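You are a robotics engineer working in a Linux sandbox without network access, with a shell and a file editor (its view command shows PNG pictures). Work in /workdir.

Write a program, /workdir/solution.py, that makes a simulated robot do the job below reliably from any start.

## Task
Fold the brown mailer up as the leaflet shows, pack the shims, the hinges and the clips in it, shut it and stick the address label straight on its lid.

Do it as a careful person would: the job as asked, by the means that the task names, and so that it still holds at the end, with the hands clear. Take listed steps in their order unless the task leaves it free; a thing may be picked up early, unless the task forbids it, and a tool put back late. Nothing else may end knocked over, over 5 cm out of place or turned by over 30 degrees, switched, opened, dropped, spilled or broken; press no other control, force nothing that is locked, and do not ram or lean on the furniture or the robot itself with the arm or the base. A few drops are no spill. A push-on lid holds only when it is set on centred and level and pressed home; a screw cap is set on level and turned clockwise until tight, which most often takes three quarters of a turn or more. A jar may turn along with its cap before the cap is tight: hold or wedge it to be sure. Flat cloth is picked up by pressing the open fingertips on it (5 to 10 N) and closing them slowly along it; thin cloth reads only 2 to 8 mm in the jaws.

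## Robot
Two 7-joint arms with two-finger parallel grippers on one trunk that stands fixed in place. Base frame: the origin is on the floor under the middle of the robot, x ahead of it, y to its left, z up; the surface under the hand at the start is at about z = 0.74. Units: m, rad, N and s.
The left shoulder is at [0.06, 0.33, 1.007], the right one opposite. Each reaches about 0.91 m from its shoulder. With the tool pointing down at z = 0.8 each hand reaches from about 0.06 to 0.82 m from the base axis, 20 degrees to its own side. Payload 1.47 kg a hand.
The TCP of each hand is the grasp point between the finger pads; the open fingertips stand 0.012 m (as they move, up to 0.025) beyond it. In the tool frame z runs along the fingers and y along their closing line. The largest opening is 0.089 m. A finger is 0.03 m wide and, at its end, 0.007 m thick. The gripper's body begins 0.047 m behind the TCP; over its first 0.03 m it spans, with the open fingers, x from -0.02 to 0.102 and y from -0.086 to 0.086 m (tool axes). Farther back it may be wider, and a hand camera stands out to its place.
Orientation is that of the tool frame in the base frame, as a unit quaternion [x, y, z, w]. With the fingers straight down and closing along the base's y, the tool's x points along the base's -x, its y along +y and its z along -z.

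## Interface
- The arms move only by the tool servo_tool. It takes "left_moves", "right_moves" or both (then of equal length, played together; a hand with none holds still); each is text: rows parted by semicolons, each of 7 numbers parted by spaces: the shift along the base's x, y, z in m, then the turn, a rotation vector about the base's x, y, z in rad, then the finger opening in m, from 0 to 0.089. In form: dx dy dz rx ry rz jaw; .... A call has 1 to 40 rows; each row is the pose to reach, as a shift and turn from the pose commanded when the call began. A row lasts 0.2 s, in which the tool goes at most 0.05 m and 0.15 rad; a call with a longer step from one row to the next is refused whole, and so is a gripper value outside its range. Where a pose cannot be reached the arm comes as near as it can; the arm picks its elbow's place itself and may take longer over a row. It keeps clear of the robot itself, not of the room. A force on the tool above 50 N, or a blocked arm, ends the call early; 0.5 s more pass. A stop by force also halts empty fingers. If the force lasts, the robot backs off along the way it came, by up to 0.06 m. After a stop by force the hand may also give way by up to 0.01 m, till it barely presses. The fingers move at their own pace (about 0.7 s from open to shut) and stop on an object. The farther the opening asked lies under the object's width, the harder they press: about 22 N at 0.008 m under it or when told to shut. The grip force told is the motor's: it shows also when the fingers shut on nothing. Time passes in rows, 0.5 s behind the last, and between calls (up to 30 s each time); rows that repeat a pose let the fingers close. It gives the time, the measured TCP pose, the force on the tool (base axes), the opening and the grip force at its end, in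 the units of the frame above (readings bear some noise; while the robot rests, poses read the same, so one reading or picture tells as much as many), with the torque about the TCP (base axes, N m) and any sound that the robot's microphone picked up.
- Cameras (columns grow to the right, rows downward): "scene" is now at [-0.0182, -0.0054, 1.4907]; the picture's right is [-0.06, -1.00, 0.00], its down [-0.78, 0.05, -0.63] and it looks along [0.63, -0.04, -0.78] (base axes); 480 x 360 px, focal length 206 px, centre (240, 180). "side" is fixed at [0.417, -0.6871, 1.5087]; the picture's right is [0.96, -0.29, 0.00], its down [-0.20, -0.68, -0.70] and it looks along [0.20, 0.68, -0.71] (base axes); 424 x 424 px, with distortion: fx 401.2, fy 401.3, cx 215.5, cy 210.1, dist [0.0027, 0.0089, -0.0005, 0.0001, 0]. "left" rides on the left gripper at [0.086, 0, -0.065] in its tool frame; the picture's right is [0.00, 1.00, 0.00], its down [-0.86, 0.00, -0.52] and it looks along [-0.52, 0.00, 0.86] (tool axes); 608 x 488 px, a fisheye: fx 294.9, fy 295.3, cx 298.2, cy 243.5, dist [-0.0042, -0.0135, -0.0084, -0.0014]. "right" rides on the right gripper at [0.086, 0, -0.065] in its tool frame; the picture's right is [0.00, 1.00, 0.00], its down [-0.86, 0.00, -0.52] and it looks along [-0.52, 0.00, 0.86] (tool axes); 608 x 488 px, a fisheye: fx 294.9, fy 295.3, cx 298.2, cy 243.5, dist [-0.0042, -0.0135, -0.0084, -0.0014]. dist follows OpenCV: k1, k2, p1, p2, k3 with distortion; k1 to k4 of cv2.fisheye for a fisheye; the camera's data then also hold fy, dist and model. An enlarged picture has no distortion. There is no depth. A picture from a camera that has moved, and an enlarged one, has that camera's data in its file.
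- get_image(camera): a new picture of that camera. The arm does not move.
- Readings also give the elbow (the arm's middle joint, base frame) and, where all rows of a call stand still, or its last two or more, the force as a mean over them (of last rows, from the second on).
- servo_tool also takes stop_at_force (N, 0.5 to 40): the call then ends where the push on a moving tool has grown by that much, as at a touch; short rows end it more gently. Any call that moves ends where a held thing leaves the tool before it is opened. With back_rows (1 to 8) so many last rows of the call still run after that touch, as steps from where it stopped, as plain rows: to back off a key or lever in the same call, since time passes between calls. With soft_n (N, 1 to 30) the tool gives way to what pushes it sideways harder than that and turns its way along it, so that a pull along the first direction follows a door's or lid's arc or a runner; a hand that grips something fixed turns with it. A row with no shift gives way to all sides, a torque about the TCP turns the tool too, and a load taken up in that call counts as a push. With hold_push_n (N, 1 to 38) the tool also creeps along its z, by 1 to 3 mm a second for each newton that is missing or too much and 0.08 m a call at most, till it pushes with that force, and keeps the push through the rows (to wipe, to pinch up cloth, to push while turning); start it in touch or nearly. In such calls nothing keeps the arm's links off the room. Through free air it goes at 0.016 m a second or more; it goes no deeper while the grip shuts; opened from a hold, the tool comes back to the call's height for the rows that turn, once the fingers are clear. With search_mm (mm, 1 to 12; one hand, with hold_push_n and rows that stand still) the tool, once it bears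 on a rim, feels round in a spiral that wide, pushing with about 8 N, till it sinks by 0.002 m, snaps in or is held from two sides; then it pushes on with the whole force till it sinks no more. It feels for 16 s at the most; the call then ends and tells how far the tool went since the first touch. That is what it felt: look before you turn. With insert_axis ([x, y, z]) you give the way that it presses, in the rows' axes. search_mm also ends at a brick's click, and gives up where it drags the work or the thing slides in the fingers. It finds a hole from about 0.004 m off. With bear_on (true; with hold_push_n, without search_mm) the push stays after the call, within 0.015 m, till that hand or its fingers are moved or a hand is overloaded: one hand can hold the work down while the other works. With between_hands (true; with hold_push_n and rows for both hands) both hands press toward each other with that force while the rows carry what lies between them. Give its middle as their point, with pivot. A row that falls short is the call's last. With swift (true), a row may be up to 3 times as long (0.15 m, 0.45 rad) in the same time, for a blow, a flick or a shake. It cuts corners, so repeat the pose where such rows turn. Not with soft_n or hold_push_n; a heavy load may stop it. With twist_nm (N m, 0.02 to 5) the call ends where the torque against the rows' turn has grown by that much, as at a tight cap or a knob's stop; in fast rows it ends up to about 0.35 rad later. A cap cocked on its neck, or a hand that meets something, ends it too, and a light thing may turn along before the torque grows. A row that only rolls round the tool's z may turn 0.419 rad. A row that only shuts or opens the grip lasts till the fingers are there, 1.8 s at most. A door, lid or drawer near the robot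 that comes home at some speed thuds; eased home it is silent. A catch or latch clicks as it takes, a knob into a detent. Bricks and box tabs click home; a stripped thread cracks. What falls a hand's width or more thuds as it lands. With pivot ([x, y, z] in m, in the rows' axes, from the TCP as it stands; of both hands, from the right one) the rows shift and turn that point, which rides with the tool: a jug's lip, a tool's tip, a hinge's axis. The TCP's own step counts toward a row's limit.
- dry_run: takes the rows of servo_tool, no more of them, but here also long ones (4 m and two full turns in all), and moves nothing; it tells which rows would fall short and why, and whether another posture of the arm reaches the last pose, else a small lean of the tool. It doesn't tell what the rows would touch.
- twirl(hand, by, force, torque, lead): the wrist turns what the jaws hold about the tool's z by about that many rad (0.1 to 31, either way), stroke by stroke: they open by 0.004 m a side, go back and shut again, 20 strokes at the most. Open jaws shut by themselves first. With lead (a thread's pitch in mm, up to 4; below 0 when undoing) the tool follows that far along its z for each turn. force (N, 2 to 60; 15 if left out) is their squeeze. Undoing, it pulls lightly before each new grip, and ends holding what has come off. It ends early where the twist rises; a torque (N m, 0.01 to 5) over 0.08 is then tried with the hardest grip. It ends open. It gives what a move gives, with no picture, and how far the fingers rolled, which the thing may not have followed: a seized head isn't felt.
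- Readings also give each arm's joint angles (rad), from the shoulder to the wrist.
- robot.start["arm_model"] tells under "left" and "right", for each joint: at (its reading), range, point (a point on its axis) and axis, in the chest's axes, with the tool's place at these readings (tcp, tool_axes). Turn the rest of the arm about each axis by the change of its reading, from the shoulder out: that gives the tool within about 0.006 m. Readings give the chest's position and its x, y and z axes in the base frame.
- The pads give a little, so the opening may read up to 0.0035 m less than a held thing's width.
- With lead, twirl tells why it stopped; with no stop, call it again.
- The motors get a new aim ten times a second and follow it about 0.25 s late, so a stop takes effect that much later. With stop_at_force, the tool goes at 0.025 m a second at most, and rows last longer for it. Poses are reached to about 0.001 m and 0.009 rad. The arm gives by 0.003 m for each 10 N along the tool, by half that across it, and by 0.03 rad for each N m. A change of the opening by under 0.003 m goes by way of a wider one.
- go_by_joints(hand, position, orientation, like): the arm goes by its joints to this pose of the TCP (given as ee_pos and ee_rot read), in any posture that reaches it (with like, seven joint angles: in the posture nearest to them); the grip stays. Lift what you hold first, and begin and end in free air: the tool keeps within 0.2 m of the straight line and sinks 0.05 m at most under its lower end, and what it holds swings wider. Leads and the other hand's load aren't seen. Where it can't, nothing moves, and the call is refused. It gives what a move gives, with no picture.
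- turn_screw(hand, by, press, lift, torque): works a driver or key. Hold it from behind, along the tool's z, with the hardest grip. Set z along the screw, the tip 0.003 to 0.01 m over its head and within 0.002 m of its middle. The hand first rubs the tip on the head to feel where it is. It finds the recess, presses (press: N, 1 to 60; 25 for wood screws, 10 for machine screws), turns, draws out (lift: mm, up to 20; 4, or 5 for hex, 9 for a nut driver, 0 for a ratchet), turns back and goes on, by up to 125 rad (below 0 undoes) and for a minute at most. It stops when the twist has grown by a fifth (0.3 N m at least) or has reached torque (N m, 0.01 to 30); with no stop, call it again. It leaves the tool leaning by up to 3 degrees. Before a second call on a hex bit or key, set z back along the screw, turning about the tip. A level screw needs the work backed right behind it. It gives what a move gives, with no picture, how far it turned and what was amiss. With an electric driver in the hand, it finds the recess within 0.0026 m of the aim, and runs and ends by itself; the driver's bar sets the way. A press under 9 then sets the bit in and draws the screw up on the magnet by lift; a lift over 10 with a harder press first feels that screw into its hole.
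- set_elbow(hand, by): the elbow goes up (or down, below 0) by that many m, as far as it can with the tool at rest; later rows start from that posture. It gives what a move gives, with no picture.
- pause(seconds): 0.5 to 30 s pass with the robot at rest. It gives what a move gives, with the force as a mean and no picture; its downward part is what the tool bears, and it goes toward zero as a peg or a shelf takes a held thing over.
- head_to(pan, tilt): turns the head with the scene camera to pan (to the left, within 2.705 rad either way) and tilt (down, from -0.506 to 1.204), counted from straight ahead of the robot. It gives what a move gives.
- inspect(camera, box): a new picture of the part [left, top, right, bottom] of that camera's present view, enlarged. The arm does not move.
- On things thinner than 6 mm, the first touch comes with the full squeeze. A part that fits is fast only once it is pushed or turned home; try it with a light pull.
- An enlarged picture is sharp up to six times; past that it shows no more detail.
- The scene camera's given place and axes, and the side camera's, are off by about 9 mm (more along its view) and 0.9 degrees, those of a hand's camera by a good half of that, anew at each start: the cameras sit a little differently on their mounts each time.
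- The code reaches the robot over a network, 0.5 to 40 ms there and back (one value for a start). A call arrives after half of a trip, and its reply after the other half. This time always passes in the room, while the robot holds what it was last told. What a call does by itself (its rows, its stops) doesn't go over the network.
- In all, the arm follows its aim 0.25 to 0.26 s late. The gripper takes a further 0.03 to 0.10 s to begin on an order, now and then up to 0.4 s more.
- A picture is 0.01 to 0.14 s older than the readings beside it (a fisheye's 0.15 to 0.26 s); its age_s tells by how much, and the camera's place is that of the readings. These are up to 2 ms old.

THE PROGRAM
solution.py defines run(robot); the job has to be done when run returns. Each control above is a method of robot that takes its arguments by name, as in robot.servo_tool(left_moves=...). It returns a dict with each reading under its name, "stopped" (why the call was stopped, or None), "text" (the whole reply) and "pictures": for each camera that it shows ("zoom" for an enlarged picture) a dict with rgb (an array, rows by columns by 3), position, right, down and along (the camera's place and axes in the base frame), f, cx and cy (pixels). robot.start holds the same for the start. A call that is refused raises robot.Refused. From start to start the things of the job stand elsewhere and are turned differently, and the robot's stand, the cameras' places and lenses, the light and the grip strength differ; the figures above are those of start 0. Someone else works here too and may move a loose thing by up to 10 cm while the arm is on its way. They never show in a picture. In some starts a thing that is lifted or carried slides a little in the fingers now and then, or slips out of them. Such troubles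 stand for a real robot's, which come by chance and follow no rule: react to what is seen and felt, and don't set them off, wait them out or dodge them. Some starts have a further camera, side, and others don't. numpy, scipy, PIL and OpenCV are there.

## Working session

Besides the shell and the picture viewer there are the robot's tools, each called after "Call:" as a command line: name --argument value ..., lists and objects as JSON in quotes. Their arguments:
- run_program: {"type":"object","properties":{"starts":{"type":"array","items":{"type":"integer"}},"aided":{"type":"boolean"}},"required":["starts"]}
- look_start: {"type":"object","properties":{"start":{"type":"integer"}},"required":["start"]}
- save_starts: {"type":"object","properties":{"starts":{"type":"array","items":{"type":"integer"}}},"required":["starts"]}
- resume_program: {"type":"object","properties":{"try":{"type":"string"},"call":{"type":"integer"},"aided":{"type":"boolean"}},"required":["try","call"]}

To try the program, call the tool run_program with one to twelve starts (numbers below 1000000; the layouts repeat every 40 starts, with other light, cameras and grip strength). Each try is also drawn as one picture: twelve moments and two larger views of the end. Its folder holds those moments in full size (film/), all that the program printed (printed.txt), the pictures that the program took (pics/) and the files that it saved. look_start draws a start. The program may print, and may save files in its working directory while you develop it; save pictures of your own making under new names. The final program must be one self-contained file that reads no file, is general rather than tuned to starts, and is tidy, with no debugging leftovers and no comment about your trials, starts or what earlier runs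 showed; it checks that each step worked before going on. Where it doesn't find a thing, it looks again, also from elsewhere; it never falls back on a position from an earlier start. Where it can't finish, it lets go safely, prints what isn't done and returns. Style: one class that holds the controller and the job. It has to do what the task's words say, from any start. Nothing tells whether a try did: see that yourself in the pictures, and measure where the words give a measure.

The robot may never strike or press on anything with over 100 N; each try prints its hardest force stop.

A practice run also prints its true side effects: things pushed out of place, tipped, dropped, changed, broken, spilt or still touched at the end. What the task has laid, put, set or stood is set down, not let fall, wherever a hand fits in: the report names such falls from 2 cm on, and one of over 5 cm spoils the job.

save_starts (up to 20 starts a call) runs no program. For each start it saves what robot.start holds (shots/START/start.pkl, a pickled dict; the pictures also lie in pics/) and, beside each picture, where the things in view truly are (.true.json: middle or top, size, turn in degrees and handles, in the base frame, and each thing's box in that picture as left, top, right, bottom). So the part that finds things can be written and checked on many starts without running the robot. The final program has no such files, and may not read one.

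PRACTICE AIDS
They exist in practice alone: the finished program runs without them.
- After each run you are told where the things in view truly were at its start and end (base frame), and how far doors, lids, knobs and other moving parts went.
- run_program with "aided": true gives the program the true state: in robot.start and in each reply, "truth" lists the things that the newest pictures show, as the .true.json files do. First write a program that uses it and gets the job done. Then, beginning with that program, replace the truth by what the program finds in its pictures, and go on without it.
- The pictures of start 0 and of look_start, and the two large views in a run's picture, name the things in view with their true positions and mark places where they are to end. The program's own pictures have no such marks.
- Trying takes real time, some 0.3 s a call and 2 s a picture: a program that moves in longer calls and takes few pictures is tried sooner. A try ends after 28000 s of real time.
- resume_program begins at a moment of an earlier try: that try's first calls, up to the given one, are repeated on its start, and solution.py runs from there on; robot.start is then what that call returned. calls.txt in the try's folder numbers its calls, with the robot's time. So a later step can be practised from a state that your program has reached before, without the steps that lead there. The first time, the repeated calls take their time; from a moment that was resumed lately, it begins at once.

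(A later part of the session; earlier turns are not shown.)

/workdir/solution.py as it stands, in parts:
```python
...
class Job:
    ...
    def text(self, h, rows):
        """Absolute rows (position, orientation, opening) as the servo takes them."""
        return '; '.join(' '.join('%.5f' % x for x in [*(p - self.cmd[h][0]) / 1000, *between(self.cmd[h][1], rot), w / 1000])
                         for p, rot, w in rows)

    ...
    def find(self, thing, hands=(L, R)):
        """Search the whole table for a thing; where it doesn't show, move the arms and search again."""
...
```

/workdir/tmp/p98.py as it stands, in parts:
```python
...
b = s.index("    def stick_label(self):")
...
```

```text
truly, at the end (base frame, m): brown mailer middle [0.574, 0.019, 0.741], turned -95.0 degrees; shims middle [0.58, 0.02, 0.751], turned -95.0 degrees; brown mailer inside top [0.578, 0.019, 0.743], turned -95.0 degrees; hinges middle [0.577, 0.016, 0.767], turned 85.0 degrees; clips middle [0.578, 0.019, 0.783], turned -96.0 degrees; address label middle [0.573, -0.002, 0.813], turned -95.0 degrees; brown mailer left wall top middle [0.583, 0.114, 0.814], turned to 88.7 degrees (shut 90.0, open 0.0); brown mailer left outer wall middle [0.583, 0.117, 0.778], turned to 89.6 degrees (shut 90.0, open 0.0); brown mailer left lid wing middle [0.584, 0.106, 0.785], turned to 89.2 degrees (shut 90.0, open 0.0); brown mailer left inner wall middle [0.583, 0.11, 0.778], turned to 90.7 degrees (shut 90.0, open 0.0); brown mailer left front ear middle [0.552, 0.117, 0.776], turned to 89.5 degrees (shut 90.0, open 0.0); brown mailer left back ear middle [0.613, 0.111, 0.776], turned to 89.5 degrees (shut 90.0, open 0.0); brown mailer lid middle [0.575, 0.019, 0.811], turned to 91.4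 degrees (shut 90.0, open 0.0); brown mailer back wall middle [0.629, 0.014, 0.778], turned to 91.1 degrees (shut 90.0, open 0.0); brown mailer front wall middle [0.519, 0.024, 0.777], turned to 89.2 degrees (shut 90.0, open 0.0); brown mailer tuck flap middle [0.522, 0.024, 0.776], turned to 88.3 degrees (shut 90.0, open 0.0)
truly, parts that move: brown mailer left inner wall turns from 90 (shut) to 0 (open) degrees: 0 at the start, -0.1 to 109.2 on the way, 90.7 at the end; brown mailer left wall top turns from 90 (shut) to 0 (open) degrees: 0 at the start, -0.4 to 97.6 on the way, 88.7 at the end; brown mailer left back ear turns from 90 (shut) to 0 (open) degrees: 0 at the start, -14.6 to 162.5 on the way, 89.5 at the end; brown mailer left lid wing turns from 90 (shut) to 0 (open) degrees: 0 at the start, -1.8 to 172 on the way, 89.2 at the end; brown mailer left outer wall turns from 90 (shut) to 0 (open) degrees: -0 at the start, -0 to 90.3 on the way, 89.6 at the end; brown mailer front wall turns from 90 (shut) to 0 (open) degrees: 0 at the start, -0.1 to 148.6 on the way, 89.2 at the end; brown mailer right front ear turns from 90 (shut) to 0 (open) degrees: -0 at the start, -24.7 to 172 on the way, 89.5 at the end; brown mailer left front ear turns from 90 (shut) to 0 (open) degrees: -0 at the start, -9.7 to 172 on the way, 89.5 at the end
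The mailer is folded, packed, shut and labelled.

start 213: the program ran to its end; ended at 666 s after 434 calls; force stops 0; side effects: none; picture: runs/114_start213/film.png
truly, at the start (base frame, m): brown mailer middle [0.459, -0.137, 0.741], turned -117.0 degrees; shims middle [0.424, 0.265, 0.748], turned 26.0 degrees; brown mailer inside top [0.462, -0.139, 0.743], turned -117.0 degrees; hinges middle [0.657, 0.103, 0.748], turned -30.0 degrees; clips middle [0.62, 0.246, 0.748], turned -165.0 degrees; address label middle [0.392, -0.488, 0.815], turned -98.0 degrees; brown mailer right outer wall middle [0.397, -0.257, 0.741], turned to -0.0 degrees (shut 90.0, open 0.0); brown mailer left front ear middle [0.433, 0.01, 0.741], turned to -0.0 degrees (shut 90.0, open 0.0); brown mailer right front ear middle [0.324, -0.203, 0.741], turned to -0.0 degrees (shut 90.0, open 0.0); brown mailer left inner wall middle [0.555, 0.052, 0.741], turned to 0.0 degrees (shut 90.0, open 0.0); brown mailer right wall top middle [0.38, -0.292, 0.741], turned to 0.0 degrees (shut 90.0, open 0.0); brown mailer left wall top middle [0.538, 0.018, 0.741], turned to 0.0 degrees (shut 90.0, open 0.0); brown mailer right back ear middle [0.484, -0.285, 0.741], turned to 0.0 degrees (shut 90.0, open 0.0); brown mailer front wall middle [0.377, -0.096, 0.741], turned to 0.0 degrees (shut 90.0, open 0.0); brown mailer left outer wall middle [0.52, -0.017, 0.741], turned to -0.0 degrees (shut 90.0, open 0.0); brown mailer back wall middle [0.54, -0.179, 0.741], turned to -0.0 degrees (shut 90.0, open 0.0)
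truly, at the end (base frame, m): brown mailer middle [0.572, -0.008, 0.741], turned -97.0 degrees; shims middle [0.576, -0.01, 0.751], turned -97.0 degrees; brown mailer inside top [0.576, -0.008, 0.743], turned -97.0 degrees; hinges middle [0.574, -0.009, 0.767], turned -98.0 degrees; clips middle [0.575, -0.009, 0.783], turned 83.0 degrees; address label middle [0.574, -0.03, 0.813], turned -97.0 degrees; brown mailer left wall top middle [0.584, 0.087, 0.814], turned to 88.2 degrees (shut 90.0, open 0.0); brown mailer left outer wall middle [0.585, 0.09, 0.778], turned to 89.6 degrees (shut 90.0, open 0.0); brown mailer left lid wing middle [0.587, 0.079, 0.785], turned to 89.2 degrees (shut 90.0, open 0.0); brown mailer left inner wall middle [0.584, 0.083, 0.778], turned to 91.2 degrees (shut 90.0, open 0.0); brown mailer left back ear middle [0.615, 0.083, 0.776], turned to 89.5 degrees (shut 90.0, open 0.0); brown mailer left front ear middle [0.553, 0.091, 0.776], turned to 89.5 degrees (shut 90.0, open 0.0); brown mailer lid middle [0.574, -0.008, 0.811], turned to 92.6 degrees (shut 90.0, open 0.0); label feeder middle [0.44, -0.495, 0.777], turned -98.0 degrees; brown mailer back wall middle [0.627, -0.015, 0.778], turned to 89.9 degrees (shut 90.0, open 0.0); brown mailer tuck flap middle [0.52, -0.001, 0.776], turned to 87.0 degrees (shut 90.0, open 0.0)
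truly, parts that move: brown mailer right outer wall turns from 90 (shut) to 0 (open) degrees: -0 at the start, -0 to 90.3 on the way, 89.6 at the end; brown mailer left front ear turns from 90 (shut) to 0 (open) degrees: -0 at the start, -10.8 to 168.3 on the way, 89.5 at the end; brown mailer right front ear turns from 90 (shut) to 0 (open) degrees: -0 at the start, -24.8 to 169.3 on the way, 89.5 at the end; brown mailer left inner wall turns from 90 (shut) to 0 (open) degrees: 0 at the start, -0.1 to 109.1 on the way, 91.2 at the end; brown mailer right wall top turns from 90 (shut) to 0 (open) degrees: 0 at the start, -0.4 to 98 on the way, 86.8 at the end; brown mailer left wall top turns from 90 (shut) to 0 (open) degrees: 0 at the start, -0.4 to 98 on the way, 88.2 at the end; brown mailer right back ear turns from 90 (shut) to 0 (open) degrees: 0 at the start, -22.5 to 165.9 on the way, 89.5 at the end; brown mailer front wall turns from 90 (shut) to 0 (open) degrees: 0 at the start, -0.2 to 149.1 on the way, 89.2 at the end
The mailer is folded, packed, shut and labelled.

start 216: the program ran to its end; ended at 726 s after 487 calls; force stops 0; side effects: none; picture: runs/114_start216/film.png
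truly, at the start (base frame, m): brown mailer middle [0.54, -0.094, 0.741], turned 85.0 degrees; shims middle [0.422, 0.166, 0.748], turned 140.0 degrees; brown mailer inside top [0.536, -0.093, 0.743], turned 85.0 degrees; hinges middle [0.727, 0.239, 0.748], turned -55.0 degrees; clips middle [0.635, 0.365, 0.748], turned 61.0 degrees; address label middle [0.445, -0.421, 0.815], turned -89.0 degrees; brown mailer left outer wall middle [0.53, -0.228, 0.741], turned to -0.0 degrees (shut 90.0, open 0.0); brown mailer left wall top middle [0.526, -0.267, 0.741], turned to 0.0 degrees (shut 90.0, open 0.0); brown mailer left back ear middle [0.441, -0.206, 0.741], turned to 0.0 degrees (shut 90.0, open 0.0); brown mailer left inner wall middle [0.523, -0.306, 0.741], turned to 0.0 degrees (shut 90.0, open 0.0); brown mailer left front ear middle [0.62, -0.22, 0.741], turned to -0.0 degrees (shut 90.0, open 0.0); label feeder middle [0.493, -0.42, 0.777], turned -89.0 degrees; brown mailer left lid wing middle [0.351, -0.193, 0.741], turned to 0.0 degrees (shut 90.0, open 0.0); brown mailer back wall middle [0.449, -0.087, 0.741], turned to -0.0 degrees (shut 90.0, open 0.0); brown mailer front wall middle [0.631, -0.101, 0.741], turned to 0.0 degrees (shut 90.0, open 0.0); brown mailer lid middle [0.359, -0.079, 0.741], turned to -0.0 degrees (shut 90.0, open 0.0)
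truly, at the end (base frame, m): brown mailer middle [0.571, -0.006, 0.741], turned -97.0 degrees; shims middle [0.576, -0.007, 0.751], turned 83.0 degrees; brown mailer inside top [0.575, -0.006, 0.743], turned -97.0 degrees; hinges middle [0.575, -0.007, 0.767], turned -96.0 degrees; clips middle [0.574, -0.007, 0.783], turned 83.0 degrees; address label middle [0.571, -0.029, 0.813], turned -95.0 degrees; brown mailer left wall top middle [0.582, 0.089, 0.814], turned to 89.5 degrees (shut 90.0, open 0.0); brown mailer left outer wall middle [0.582, 0.092, 0.778], turned to 89.6 degrees (shut 90.0, open 0.0); brown mailer left lid wing middle [0.584, 0.081, 0.785], turned to 89.2 degrees (shut 90.0, open 0.0); brown mailer left inner wall middle [0.582, 0.085, 0.778], turned to 90.0 degrees (shut 90.0, open 0.0); brown mailer left back ear middle [0.612, 0.085, 0.776], turned to 89.5 degrees (shut 90.0, open 0.0); brown mailer left front ear middle [0.551, 0.092, 0.776], turned to 89.5 degrees (shut 90.0, open 0.0); brown mailer lid middle [0.572, -0.006, 0.811], turned to 91.9 degrees (shut 90.0, open 0.0); brown mailer back wall middle [0.626, -0.012, 0.778], turned to 90.5 degrees (shut 90.0, open 0.0); brown mailer tuck flap middle [0.519, 0.0, 0.776], turned to 87.7 degrees (shut 90.0, open 0.0); brown mailer front wall middle [0.516, 0.0, 0.777], turned to 89.2 degrees (shut 90.0, open 0.0)
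truly, parts that move: brown mailer left outer wall turns from 90 (shut) to 0 (open) degrees: -0 at the start, -0 to 90.3 on the way, 89.6 at the end; brown mailer left wall top turns from 90 (shut) to 0 (open) degrees: 0 at the start, -0.4 to 97.7 on the way, 89.5 at the end; brown mailer left back ear turns from 90 (shut) to 0 (open) degrees: 0 at the start, -23.6 to 163.5 on the way, 89.5 at the end; brown mailer left inner wall turns from 90 (shut) to 0 (open) degrees: 0 at the start, -0.1 to 109.3 on the way, 90 at the end; brown mailer left front ear turns from 90 (shut) to 0 (open) degrees: -0 at the start, -12.8 to 169.1 on the way, 89.5 at the end; brown mailer left lid wing turns from 90 (shut) to 0 (open) degrees: 0 at the start, -3 to 172 on the way, 89.2 at the end; brown mailer back wall turns from 90 (shut) to 0 (open) degrees: -0 at the start, -0 to 148.3 on the way, 90.5 at the end; brown mailer front wall turns from 90 (shut) to 0 (open) degrees: 0 at the start, 0 to 151 on the way, 89.2 at the end
The mailer is folded, packed, shut and labelled.

start 220: the program ran to its end; ended at 711 s after 495 calls; force stops 0; side effects: none; picture: runs/114_start220/film.png
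truly, at the start (base frame, m): brown mailer middle [0.506, -0.119, 0.741], turned -85.0 degrees; shims middle [0.475, 0.315, 0.748], turned 165.0 degrees; brown mailer inside top [0.51, -0.119, 0.743], turned -85.0 degrees; hinges middle [0.391, 0.177, 0.748], turned 113.0 degrees; clips middle [0.668, 0.223, 0.748], turned -160.0 degrees; address label middle [0.451, -0.438, 0.815], turned -119.0 degrees; brown mailer right back ear middle [0.606, -0.231, 0.741], turned to 0.0 degrees (shut 90.0, open 0.0); brown mailer right lid wing middle [0.696, -0.218, 0.741], turned to 0.0 degrees (shut 90.0, open 0.0); brown mailer right outer wall middle [0.518, -0.253, 0.741], turned to -0.0 degrees (shut 90.0, open 0.0); brown mailer right wall top middle [0.521, -0.293, 0.741], turned to 0.0 degrees (shut 90.0, open 0.0); brown mailer back wall middle [0.598, -0.112, 0.741], turned to -0.0 degrees (shut 90.0, open 0.0); brown mailer right inner wall middle [0.524, -0.331, 0.741], turned to 0.0 degrees (shut 90.0, open 0.0); brown mailer lid middle [0.687, -0.104, 0.741], turned to -0.0 degrees (shut 90.0, open 0.0); brown mailer right front ear middle [0.427, -0.246, 0.741], turned to -0.0 degrees (shut 90.0, open 0.0); brown mailer tuck flap middle [0.773, -0.097, 0.741], turned to -0.0 degrees (shut 90.0, open 0.0); leaflet middle [0.911, -0.179, 0.873], turned -90.0 degrees
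truly, at the end (base frame, m): brown mailer middle [0.571, -0.006, 0.741], turned -97.0 degrees; shims middle [0.574, -0.01, 0.751], turned 83.0 degrees; brown mailer inside top [0.575, -0.007, 0.743], turned -97.0 degrees; hinges middle [0.573, -0.007, 0.767], turned 82.0 degrees; clips middle [0.574, -0.006, 0.783], turned 83.0 degrees; address label middle [0.572, -0.031, 0.813], turned -96.0 degrees; brown mailer left wall top middle [0.582, 0.088, 0.814], turned to 89.2 degrees (shut 90.0, open 0.0); brown mailer left outer wall middle [0.583, 0.092, 0.778], turned to 89.6 degrees (shut 90.0, open 0.0); brown mailer left lid wing middle [0.584, 0.08, 0.785], turned to 89.2 degrees (shut 90.0, open 0.0); brown mailer left inner wall middle [0.582, 0.085, 0.778], turned to 90.2 degrees (shut 90.0, open 0.0); brown mailer left front ear middle [0.551, 0.092, 0.776], turned to 89.5 degrees (shut 90.0, open 0.0); brown mailer left back ear middle [0.612, 0.085, 0.776], turned to 89.5 degrees (shut 90.0, open 0.0); brown mailer lid middle [0.571, -0.006, 0.811], turned to 91.6 degrees (shut 90.0, open 0.0); brown mailer back wall middle [0.625, -0.013, 0.778], turned to 90.9 degrees (shut 90.0, open 0.0); brown mailer front wall middle [0.515, 0.001, 0.777], turned to 89.2 degrees (shut 90.0, open 0.0); brown mailer tuck flap middle [0.518, 0.0, 0.776], turned to 88.1 degrees (shut 90.0, open 0.0)
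truly, parts that move: brown mailer right back ear turns from 90 (shut) to 0 (open) degrees: 0 at the start, -16.5 to 161 on the way, 89.5 at the end; brown mailer right lid wing turns from 90 (shut) to 0 (open) degrees: 0 at the start, 0 to 172 on the way, 89.6 at the end; brown mailer right outer wall turns from 90 (shut) to 0 (open) degrees: -0 at the start, -0.1 to 90.3 on the way, 89.6 at the end; brown mailer right wall top turns from 90 (shut) to 0 (open) degrees: 0 at the start, -0.5 to 92.5 on the way, 87.3 at the end; brown mailer back wall turns from 90 (shut) to 0 (open) degrees: -0 at the start, -0 to 145.8 on the way, 90.9 at the end; brown mailer right inner wall turns from 90 (shut) to 0 (open) degrees: 0 at the start, -0.5 to 109.9 on the way, 92.2 at the end; brown mailer lid turns from 90 (shut) to 0 (open) degrees: -0 at the start, -76.3 to 91.6 on the way, 91.6 at the end; brown mailer right front ear turns from 90 (shut) to 0 (open) degrees: -0 at the start, -32.4 to 172 on the way, 89.5 at the end
The mailer is folded, packed, shut and labelled.

start 226: the program ran to its end; ended at 638 s after 422 calls; force stops 0; side effects: none; picture: runs/114_start226/film.png
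truly, at the start (base frame, m): brown mailer middle [0.551, -0.129, 0.741], turned -121.0 degrees; shims middle [0.598, 0.326, 0.748], turned -4.0 degrees; brown mailer inside top [0.555, -0.131, 0.743], turned -121.0 degrees; hinges middle [0.746, 0.217, 0.748], turned 49.0 degrees; clips middle [0.636, 0.211, 0.748], turned -103.0 degrees; address label middle [0.494, -0.514, 0.815], turned -53.0 degrees; brown mailer left front ear middle [0.535, 0.02, 0.741], turned to -0.0 degrees (shut 90.0, open 0.0); brown mailer right front ear middle [0.413, -0.186, 0.741], turned to -0.0 degrees (shut 90.0, open 0.0); brown mailer left inner wall middle [0.659, 0.054, 0.741], turned to 0.0 degrees (shut 90.0, open 0.0); brown mailer left wall top middle [0.64, 0.021, 0.741], turned to 0.0 degrees (shut 90.0, open 0.0); brown mailer right outer wall middle [0.483, -0.244, 0.741], turned to -0.0 degrees (shut 90.0, open 0.0); brown mailer front wall middle [0.473, -0.082, 0.741], turned to 0.0 degrees (shut 90.0, open 0.0); brown mailer right wall top middle [0.463, -0.278, 0.741], turned to 0.0 degrees (shut 90.0, open 0.0); brown mailer left outer wall middle [0.62, -0.013, 0.741], turned to -0.0 degrees (shut 90.0, open 0.0); brown mailer right inner wall middle [0.443, -0.312, 0.741], turned to 0.0 degrees (shut 90.0, open 0.0); brown mailer right back ear middle [0.568, -0.278, 0.741], turned to 0.0 degrees (shut 90.0, open 0.0)
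truly, at the end (base frame, m): brown mailer middle [0.572, -0.006, 0.741], turned -97.0 degrees; shims middle [0.575, -0.007, 0.751], turned -97.0 degrees; brown mailer inside top [0.576, -0.007, 0.743], turned -97.0 degrees; hinges middle [0.577, -0.007, 0.767], turned 83.0 degrees; clips middle [0.578, -0.006, 0.783], turned -97.0 degrees; address label middle [0.572, -0.028, 0.813], turned -98.0 degrees; brown mailer left wall top middle [0.584, 0.088, 0.814], turned to 88.1 degrees (shut 90.0, open 0.0); brown mailer left outer wall middle [0.584, 0.092, 0.778], turned to 89.6 degrees (shut 90.0, open 0.0); brown mailer left lid wing middle [0.585, 0.08, 0.785], turned to 89.2 degrees (shut 90.0, open 0.0); brown mailer left inner wall middle [0.583, 0.085, 0.778], turned to 91.3 degrees (shut 90.0, open 0.0); brown mailer left back ear middle [0.614, 0.085, 0.776], turned to 89.5 degrees (shut 90.0, open 0.0); brown mailer left front ear middle [0.553, 0.092, 0.776], turned to 89.5 degrees (shut 90.0, open 0.0); brown mailer lid middle [0.573, -0.006, 0.811], turned to 91.8 degrees (shut 90.0, open 0.0); brown mailer back wall middle [0.627, -0.013, 0.778], turned to 90.6 degrees (shut 90.0, open 0.0); brown mailer tuck flap middle [0.52, 0.0, 0.776], turned to 87.8 degrees (shut 90.0, open 0.0); brown mailer front wall middle [0.517, 0.001, 0.777], turned to 89.2 degrees (shut 90.0, open 0.0)
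truly, parts that move: brown mailer left front ear turns from 90 (shut) to 0 (open) degrees: -0 at the start, -12.4 to 169.1 on the way, 89.5 at the end; brown mailer right front ear turns from 90 (shut) to 0 (open) degrees: -0 at the start, -28.8 to 170.4 on the way, 89.5 at the end; brown mailer left inner wall turns from 90 (shut) to 0 (open) degrees: 0 at the start, 0 to 109.4 on the way, 91.3 at the end; brown mailer left wall top turns from 90 (shut) to 0 (open) degrees: 0 at the start, -0.5 to 97.9 on the way, 88.1 at the end; brown mailer right outer wall turns from 90 (shut) to 0 (open) degrees: -0 at the start, -0 to 90.3 on the way, 89.6 at the end; brown mailer front wall turns from 90 (shut) to 0 (open) degrees: 0 at the start, -0.1 to 150.6 on the way, 89.2 at the end; brown mailer right wall top turns from 90 (shut) to 0 (open) degrees: 0 at the start, -0.5 to 98.4 on the way, 89 at the end; brown mailer left outer wall turns from 90 (shut) to 0 (open) degrees: -0 at the start, -0 to 90.3 on the way, 89.6 at the end
The mailer is folded, packed, shut and labelled.

start 238: the program ran to its end; ended at 310 s after 200 calls; force stops 0; side effects: none; picture: runs/114_start238/film.png
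truly, at the start (base frame, m): brown mailer middle [0.526, -0.04, 0.741], turned -42.0 degrees; shims middle [0.52, 0.429, 0.748], turned -48.0 degrees; brown mailer inside top [0.529, -0.037, 0.743], turned -42.0 degrees; hinges middle [0.808, 0.238, 0.748], turned 78.0 degrees; clips middle [0.707, 0.327, 0.748], turned -107.0 degrees; address label middle [0.501, -0.403, 0.815], turned -89.0 degrees; brown mailer front wall middle [0.465, -0.108, 0.741], turned to 0.0 degrees (shut 90.0, open 0.0); brown mailer right front ear middle [0.555, -0.187, 0.741], turned to -0.0 degrees (shut 90.0, open 0.0); brown mailer left front ear middle [0.377, -0.027, 0.741], turned to -0.0 degrees (shut 90.0, open 0.0); brown mailer right outer wall middle [0.626, -0.13, 0.741], turned to -0.0 degrees (shut 90.0, open 0.0); brown mailer left outer wall middle [0.426, 0.05, 0.741], turned to -0.0 degrees (shut 90.0, open 0.0); brown mailer right wall top middle [0.655, -0.156, 0.741], turned to 0.0 degrees (shut 90.0, open 0.0); brown mailer left inner wall middle [0.368, 0.102, 0.741], turned to -0.0 degrees (shut 90.0, open 0.0); brown mailer left wall top middle [0.397, 0.076, 0.741], turned to -0.0 degrees (shut 90.0, open 0.0); brown mailer back wall middle [0.587, 0.028, 0.741], turned to -0.0 degrees (shut 90.0, open 0.0); brown mailer left back ear middle [0.497, 0.107, 0.741], turned to 0.0 degrees (shut 90.0, open 0.0)
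truly, at the end (base frame, m): brown mailer middle [0.502, 0.013, 0.741], turned -91.0 degrees; shims middle [0.52, 0.429, 0.748], turned -48.0 degrees; brown mailer inside top [0.506, 0.013, 0.743], turned -91.0 degrees; hinges middle [0.736, 0.461, 0.748], turned 78.0 degrees; clips middle [0.707, 0.327, 0.748], turned -107.0 degrees; address label middle [0.501, -0.403, 0.815], turned -89.0 degrees; brown mailer tuck flap middle [0.595, 0.011, 0.95], turned to 0.2 degrees (shut 90.0, open 0.0); brown mailer right lid wing middle [0.577, -0.102, 0.865], turned to 1.4 degrees (shut 90.0, open 0.0); brown mailer right inner wall middle [0.5, -0.127, 0.838], turned to 6.8 degrees (shut 90.0, open 0.0); brown mailer left lid wing middle [0.583, 0.125, 0.865], turned to -0.9 degrees (shut 90.0, open 0.0); brown mailer lid middle [0.58, 0.011, 0.865], turned to 0.8 degrees (shut 90.0, open 0.0); brown mailer right wall top middle [0.499, -0.132, 0.8], turned to 42.4 degrees (shut 90.0, open 0.0); brown mailer right back ear middle [0.538, -0.084, 0.78], turned to 86.8 degrees (shut 90.0, open 0.0); brown mailer right front ear middle [0.468, -0.081, 0.777], turned to 90.7 degrees (shut 90.0, open 0.0); brown mailer right outer wall middle [0.5, -0.109, 0.769], turned to 49.3 degrees (shut 90.0, open 0.0); brown mailer left front ear middle [0.472, 0.109, 0.777], turned to 89.5 degrees (shut 90.0, open 0.0)
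truly, parts that move: brown mailer front wall turns from 90 (shut) to 0 (open) degrees: 0 at the start, -0.1 to 153.2 on the way, 87.7 at the end; brown mailer right front ear turns from 90 (shut) to 0 (open) degrees: -0 at the start, -39.1 to 172 on the way, 90.7 at the end; brown mailer left front ear turns from 90 (shut) to 0 (open) degrees: -0 at the start, -18.9 to 169.4 on the way, 89.5 at the end; brown mailer right outer wall turns from 90 (shut) to 0 (open) degrees: -0 at the start, -0.1 to 90.3 on the way, 49.3 at the end; brown mailer left outer wall turns from 90 (shut) to 0 (open) degrees: -0 at the start, -0 to 2.4 on the way, 0.2 at the end; brown mailer right wall top turns from 90 (shut) to 0 (open) degrees: 0 at the start, -0.4 to 74.9 on the way, 42.4 at the end; brown mailer left inner wall turns from 90 (shut) to 0 (open) degrees: -0 at the start, -0 to 0.4 on the way, 0.2 at the end; brown mailer left wall top turns from 90 (shut) to 0 (open) degrees: -0 at the start, -0.4 to 0.1 on the way, -0.2 at the end
Giving up: a side does not fit between the walls. Not done: fold, pack, shut, label.
```

```bash
cd /workdir; cmp solution.py tidy_v5.py && echo same; for d in runs/114_*; do echo "${d#runs/114_start} $(ls $d/pics | grep png | grep -v '^000' | sed -E 's/[0-9]+_(.).*/\1/' | tr -d '\n')"; done; python3 -c "
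from PIL import Image, ImageDraw
import glob
rs=sorted(glob.glob('runs/114_*'))
M=Image.new('RGB',(300*6,240*4))
for i,r in enumerate(rs):
    fs=[f for f in sorted(glob.glob(r+'/pics/*.png')) if '/000_' not in f]
    pat=''.join(f.split('_')[-1][0] for f in fs)
    k=pat.rfind('llz')+2
    for j,f in enumerate((fs[k],fs[-1])):
        m=Image.open(f).convert('RGB').resize((300,240)); ImageDraw.Draw(m).text((5,5),r[-3:],fill='yellow'); n=2*i+j; M.paste(m,((n%6)*300,(n//6)*240))
M.save('tmp/m114.png')
"
```

```text
same
185 szzlrlrlrszzzzzlszzzzlllszzzzlszzzzlszzzzzszzzzzszzzzzzzzzzzzzzzzzzzllllllzrzzrzzll
200 szzlrlrlrszzzzzlszzzzlszzzzlszzzzzszzzzzzzzzzzzzzzzzzzllllllzrzzrzzll
201 szzlrlrlrszzzzzlszzzzlszzzzlszzzzzszzzzzszzzzzzzzzzzzzzzzzzzzzllllllzrzzrzzll
202 szzlrlrlrszzzzzlszzzzlszzzzzszzzzzzzzzzzzzzzzzzzllllllzrzzrzzll
207 szzlrlrlrszzzzzlszzzzlszzzzzszzzzzszzzzzzzzzzzzzzzzzzzllllllzrzzrzzll
208 szzlrlrlrszzzzzlszzzzlszzzzlszzzzzszzzzzszzzzzzzzzzzzzzzzzzzzllllllzrzzrrzzlll
213 szzlrlrlrszzzzzllszzzzlszzzzlszzzzzszzzzzszzzzzzzzzzzzzzzzzzzllllllzrzzrzzll
216 szzlrlrlrszzzzzlszzzzlszzzzzszzzzzszzzzzszzzzzszzzzzszzzzzzzzzzzzzzzzzzzllllllzrzzrzzll
220 szzlrlrlrszzzzzlszzzzlszzzzlszzzzzszzzzzszzzzzszzzzzzzzzzzzzzzzzzzzllllllzrzzrrzzll
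226 szzlrlrlrszzzzzllszzzzlszzzzlszzzzzszzzzzzzzzzzzzzzzzzzllllllzrzzrzzll
238 szzlrlrlrszzzzzlszzzzzszzzzzzzzzzzzzzzz
```

View /workdir/tmp/m114.png

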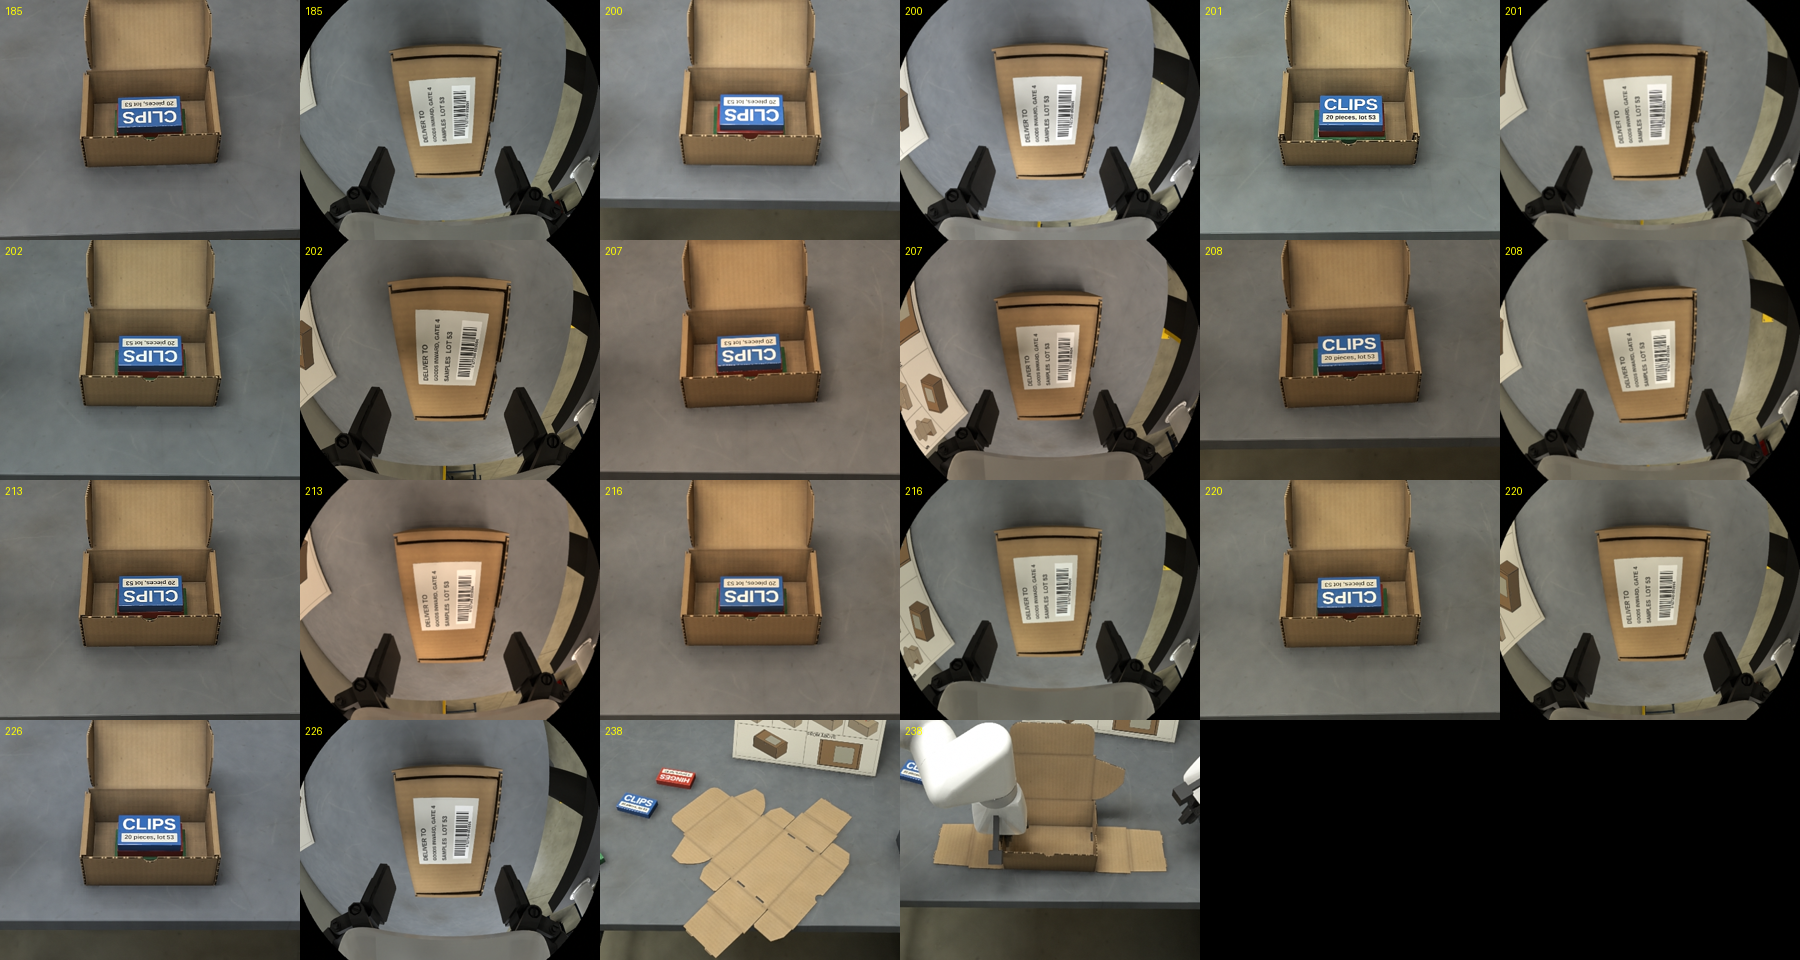

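```bash
cd /workdir; cmp solution.py tidy_v5.py && echo same; sed -n '/def fold_sides/,/def carry_back/p;/def latch/,/def unhand/p' solution.py; python3 -c "
from PIL import Image, ImageDraw
import glob
def P(r): return [f for f in sorted(glob.glob('runs/114_start%d/pics/*.png'%r)) if '/000_' not in f]
def pat(fs): return ''.join(f.split('_')[-1][0] for f in fs)
a=P(201); b=P(185); c=P(208); k=pat(b).find('zlll')+1
z=[f for f in a if f.endswith('zoom.png')]
sel=[a[pat(a).rfind('zl'+'l'*5)],z[-1],a[-1],sorted(glob.glob('runs/114_start238/film/*'))[-1],b[k],b[k+1],b[k+2],c[-3]]
M=Image.new('RGB',(480*4,370*2))
for i,f in enumerate(sel):
    m=Image.open(f).convert('RGB').resize((480,370)); ImageDraw.Draw(m).text((5,5),f[9:],fill='yellow'); M.paste(m,((i%4)*480,(i//4)*370))
M.save('tmp/m201.png')
"
```

```text
same
    def latch(self, h):
        """Bear down on a rolled side with the palm till both tabs click; where they don't, squeeze and rock it, and bear again."""
        self.clicks = 0
        for _ in tries('the tabs do not click home', 4):
            self.go({h: D(w=7.5, oy=0)}, rest=2)
            u = self.tip(h)[0] + 1
            for depth in (7, 12, 16, 19, 22, 25, 28, 31):
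                self.go({h: D(self.deeper(h, u + 0.2 * depth, 0, depth), z=9 - depth)}, speed=4, rest=1)
                u += np.clip(0.4 * self.force(h)[0], -2, 2)
                if self.force(h)[2] > (30 if self.clicks >= 2 else 37):
                    break
            at = self.tip(h)
            self.go({h: D(self.deeper(h, at[0], at[1], 4), z=at[2] - 4, w=0)})
            if self.clicks >= 2:
                break
            self.go({h: [D(u=at[0], v=at[1], z=13), D(lu=-5), D(lu=0)]}, turn=3)

    def unhand(self, h, z=100):
    def fold_sides(self):
        """Roll each side over its ears until its tabs lock."""
        self.track('strips', L, R)
        self.pinch_ears(L)
        self.go({R: D(u=270, v=0, z=80, a=-120)})
        self.track('strips', R)
        self.raise_side(R)
        z = self.tip(L)[2]
        self.bear(L, 95.5, 0, 22, max(z - 5.5, 13))
        self.tip_over(R)
        self.bear(L, 95.5, 0, 22, z - 8)
        self.roll_in(R)
        self.bear(L, 95.5, 0, 21)
        self.ease(L, 1.5)
        self.latch(R)
        self.unhand(L)
        self.go({L: [D(u=200), D(u=270, a=-120, lv=0)]})
        self.track('strips', L)
        self.raise_side(L)
        self.tip_over(L)
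        self.roll_in(L)
        self.latch(L)

    def carry_back(self):
```

View /workdir/tmp/m201.png

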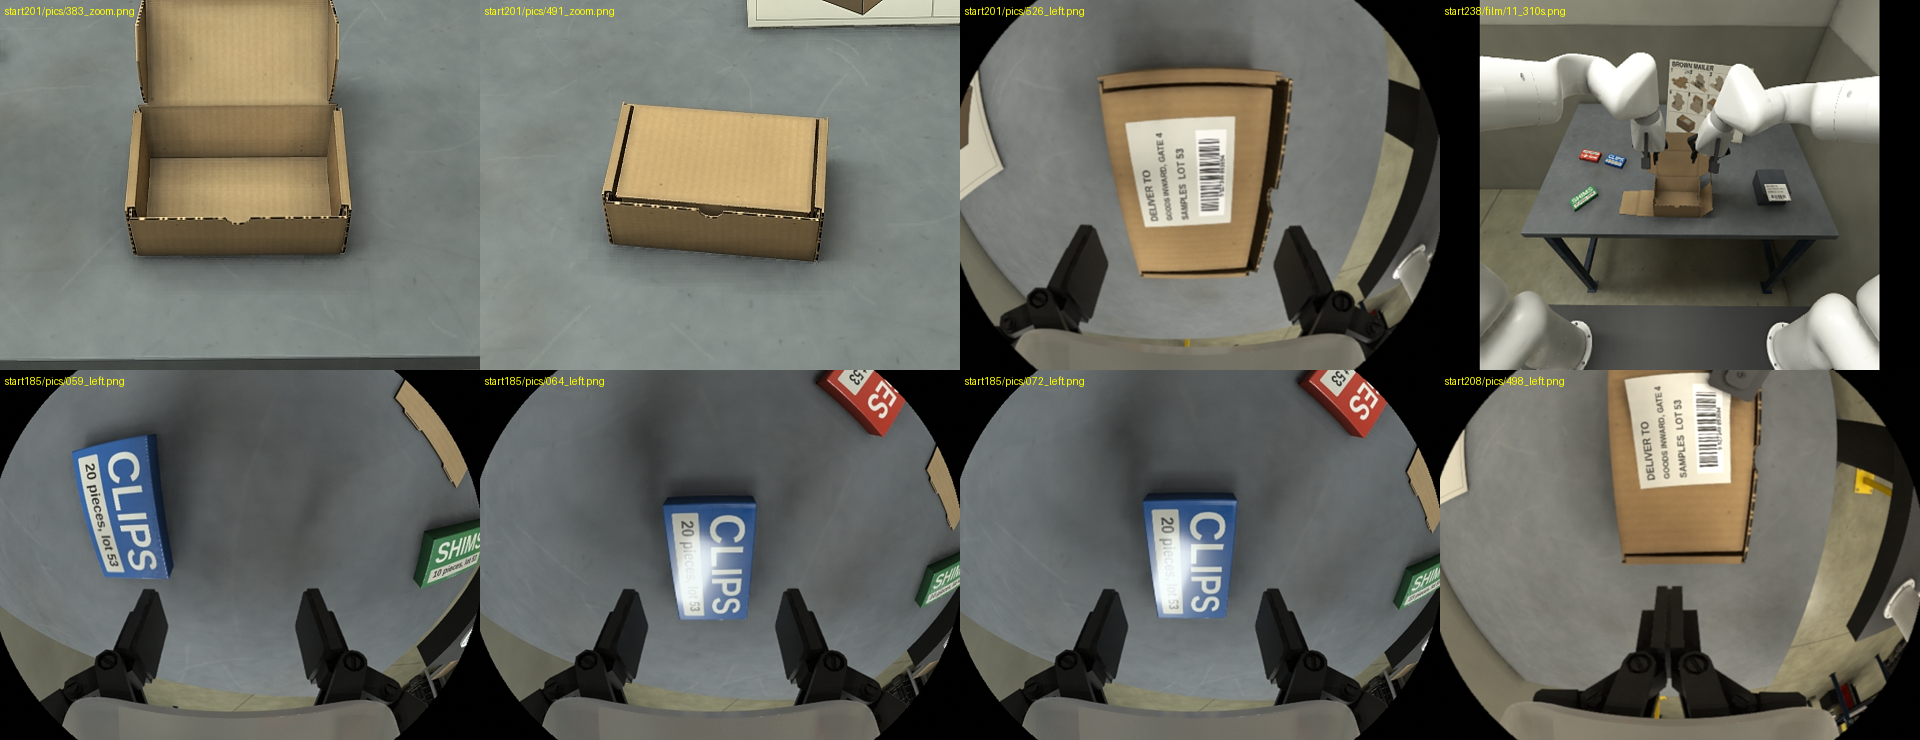

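```bash
cd /workdir && cmp solution.py tidy_v5.py && echo identical; python3 -m py_compile solution.py && echo compiles; wc -l solution.py; grep -nE "open\(|pickle|np\.load|imread|imwrite|truth|^import|^from|^class |^def " solution.py
```

```text
identical
compiles
1327 solution.py
8:import contextlib
9:import functools
10:import itertools
11:import re
13:import cv2
14:import numpy as np
15:from scipy.optimize import least_squares
16:from scipy.spatial.transform import Rotation as Rot
50:def sind(a):
54:def cosd(a):
58:def turned(x=0, y=0, z=0):
63:def between(a, b):
68:def wrap(a, low=-180, span=360):
72:def steps(a, b, size):
76:def tip_length(w):
81:def oblong(length, width):
85:def outline(thing):
89:def placed(points, place):
94:def standing(place):
99:def drawn(polygons, shape=GRID.shape[:2], corner=GRID[0, 0]):
107:def grown(cells, by):
111:def clearance(cells):
116:def lookup(cells, points):
121:def largest(cells):
127:def apart(a, b):
132:def tries(trouble, count=3):
138:def sampled(image, pixels, outside=np.nan):
143:class Job:
1326:def run(robot):
```

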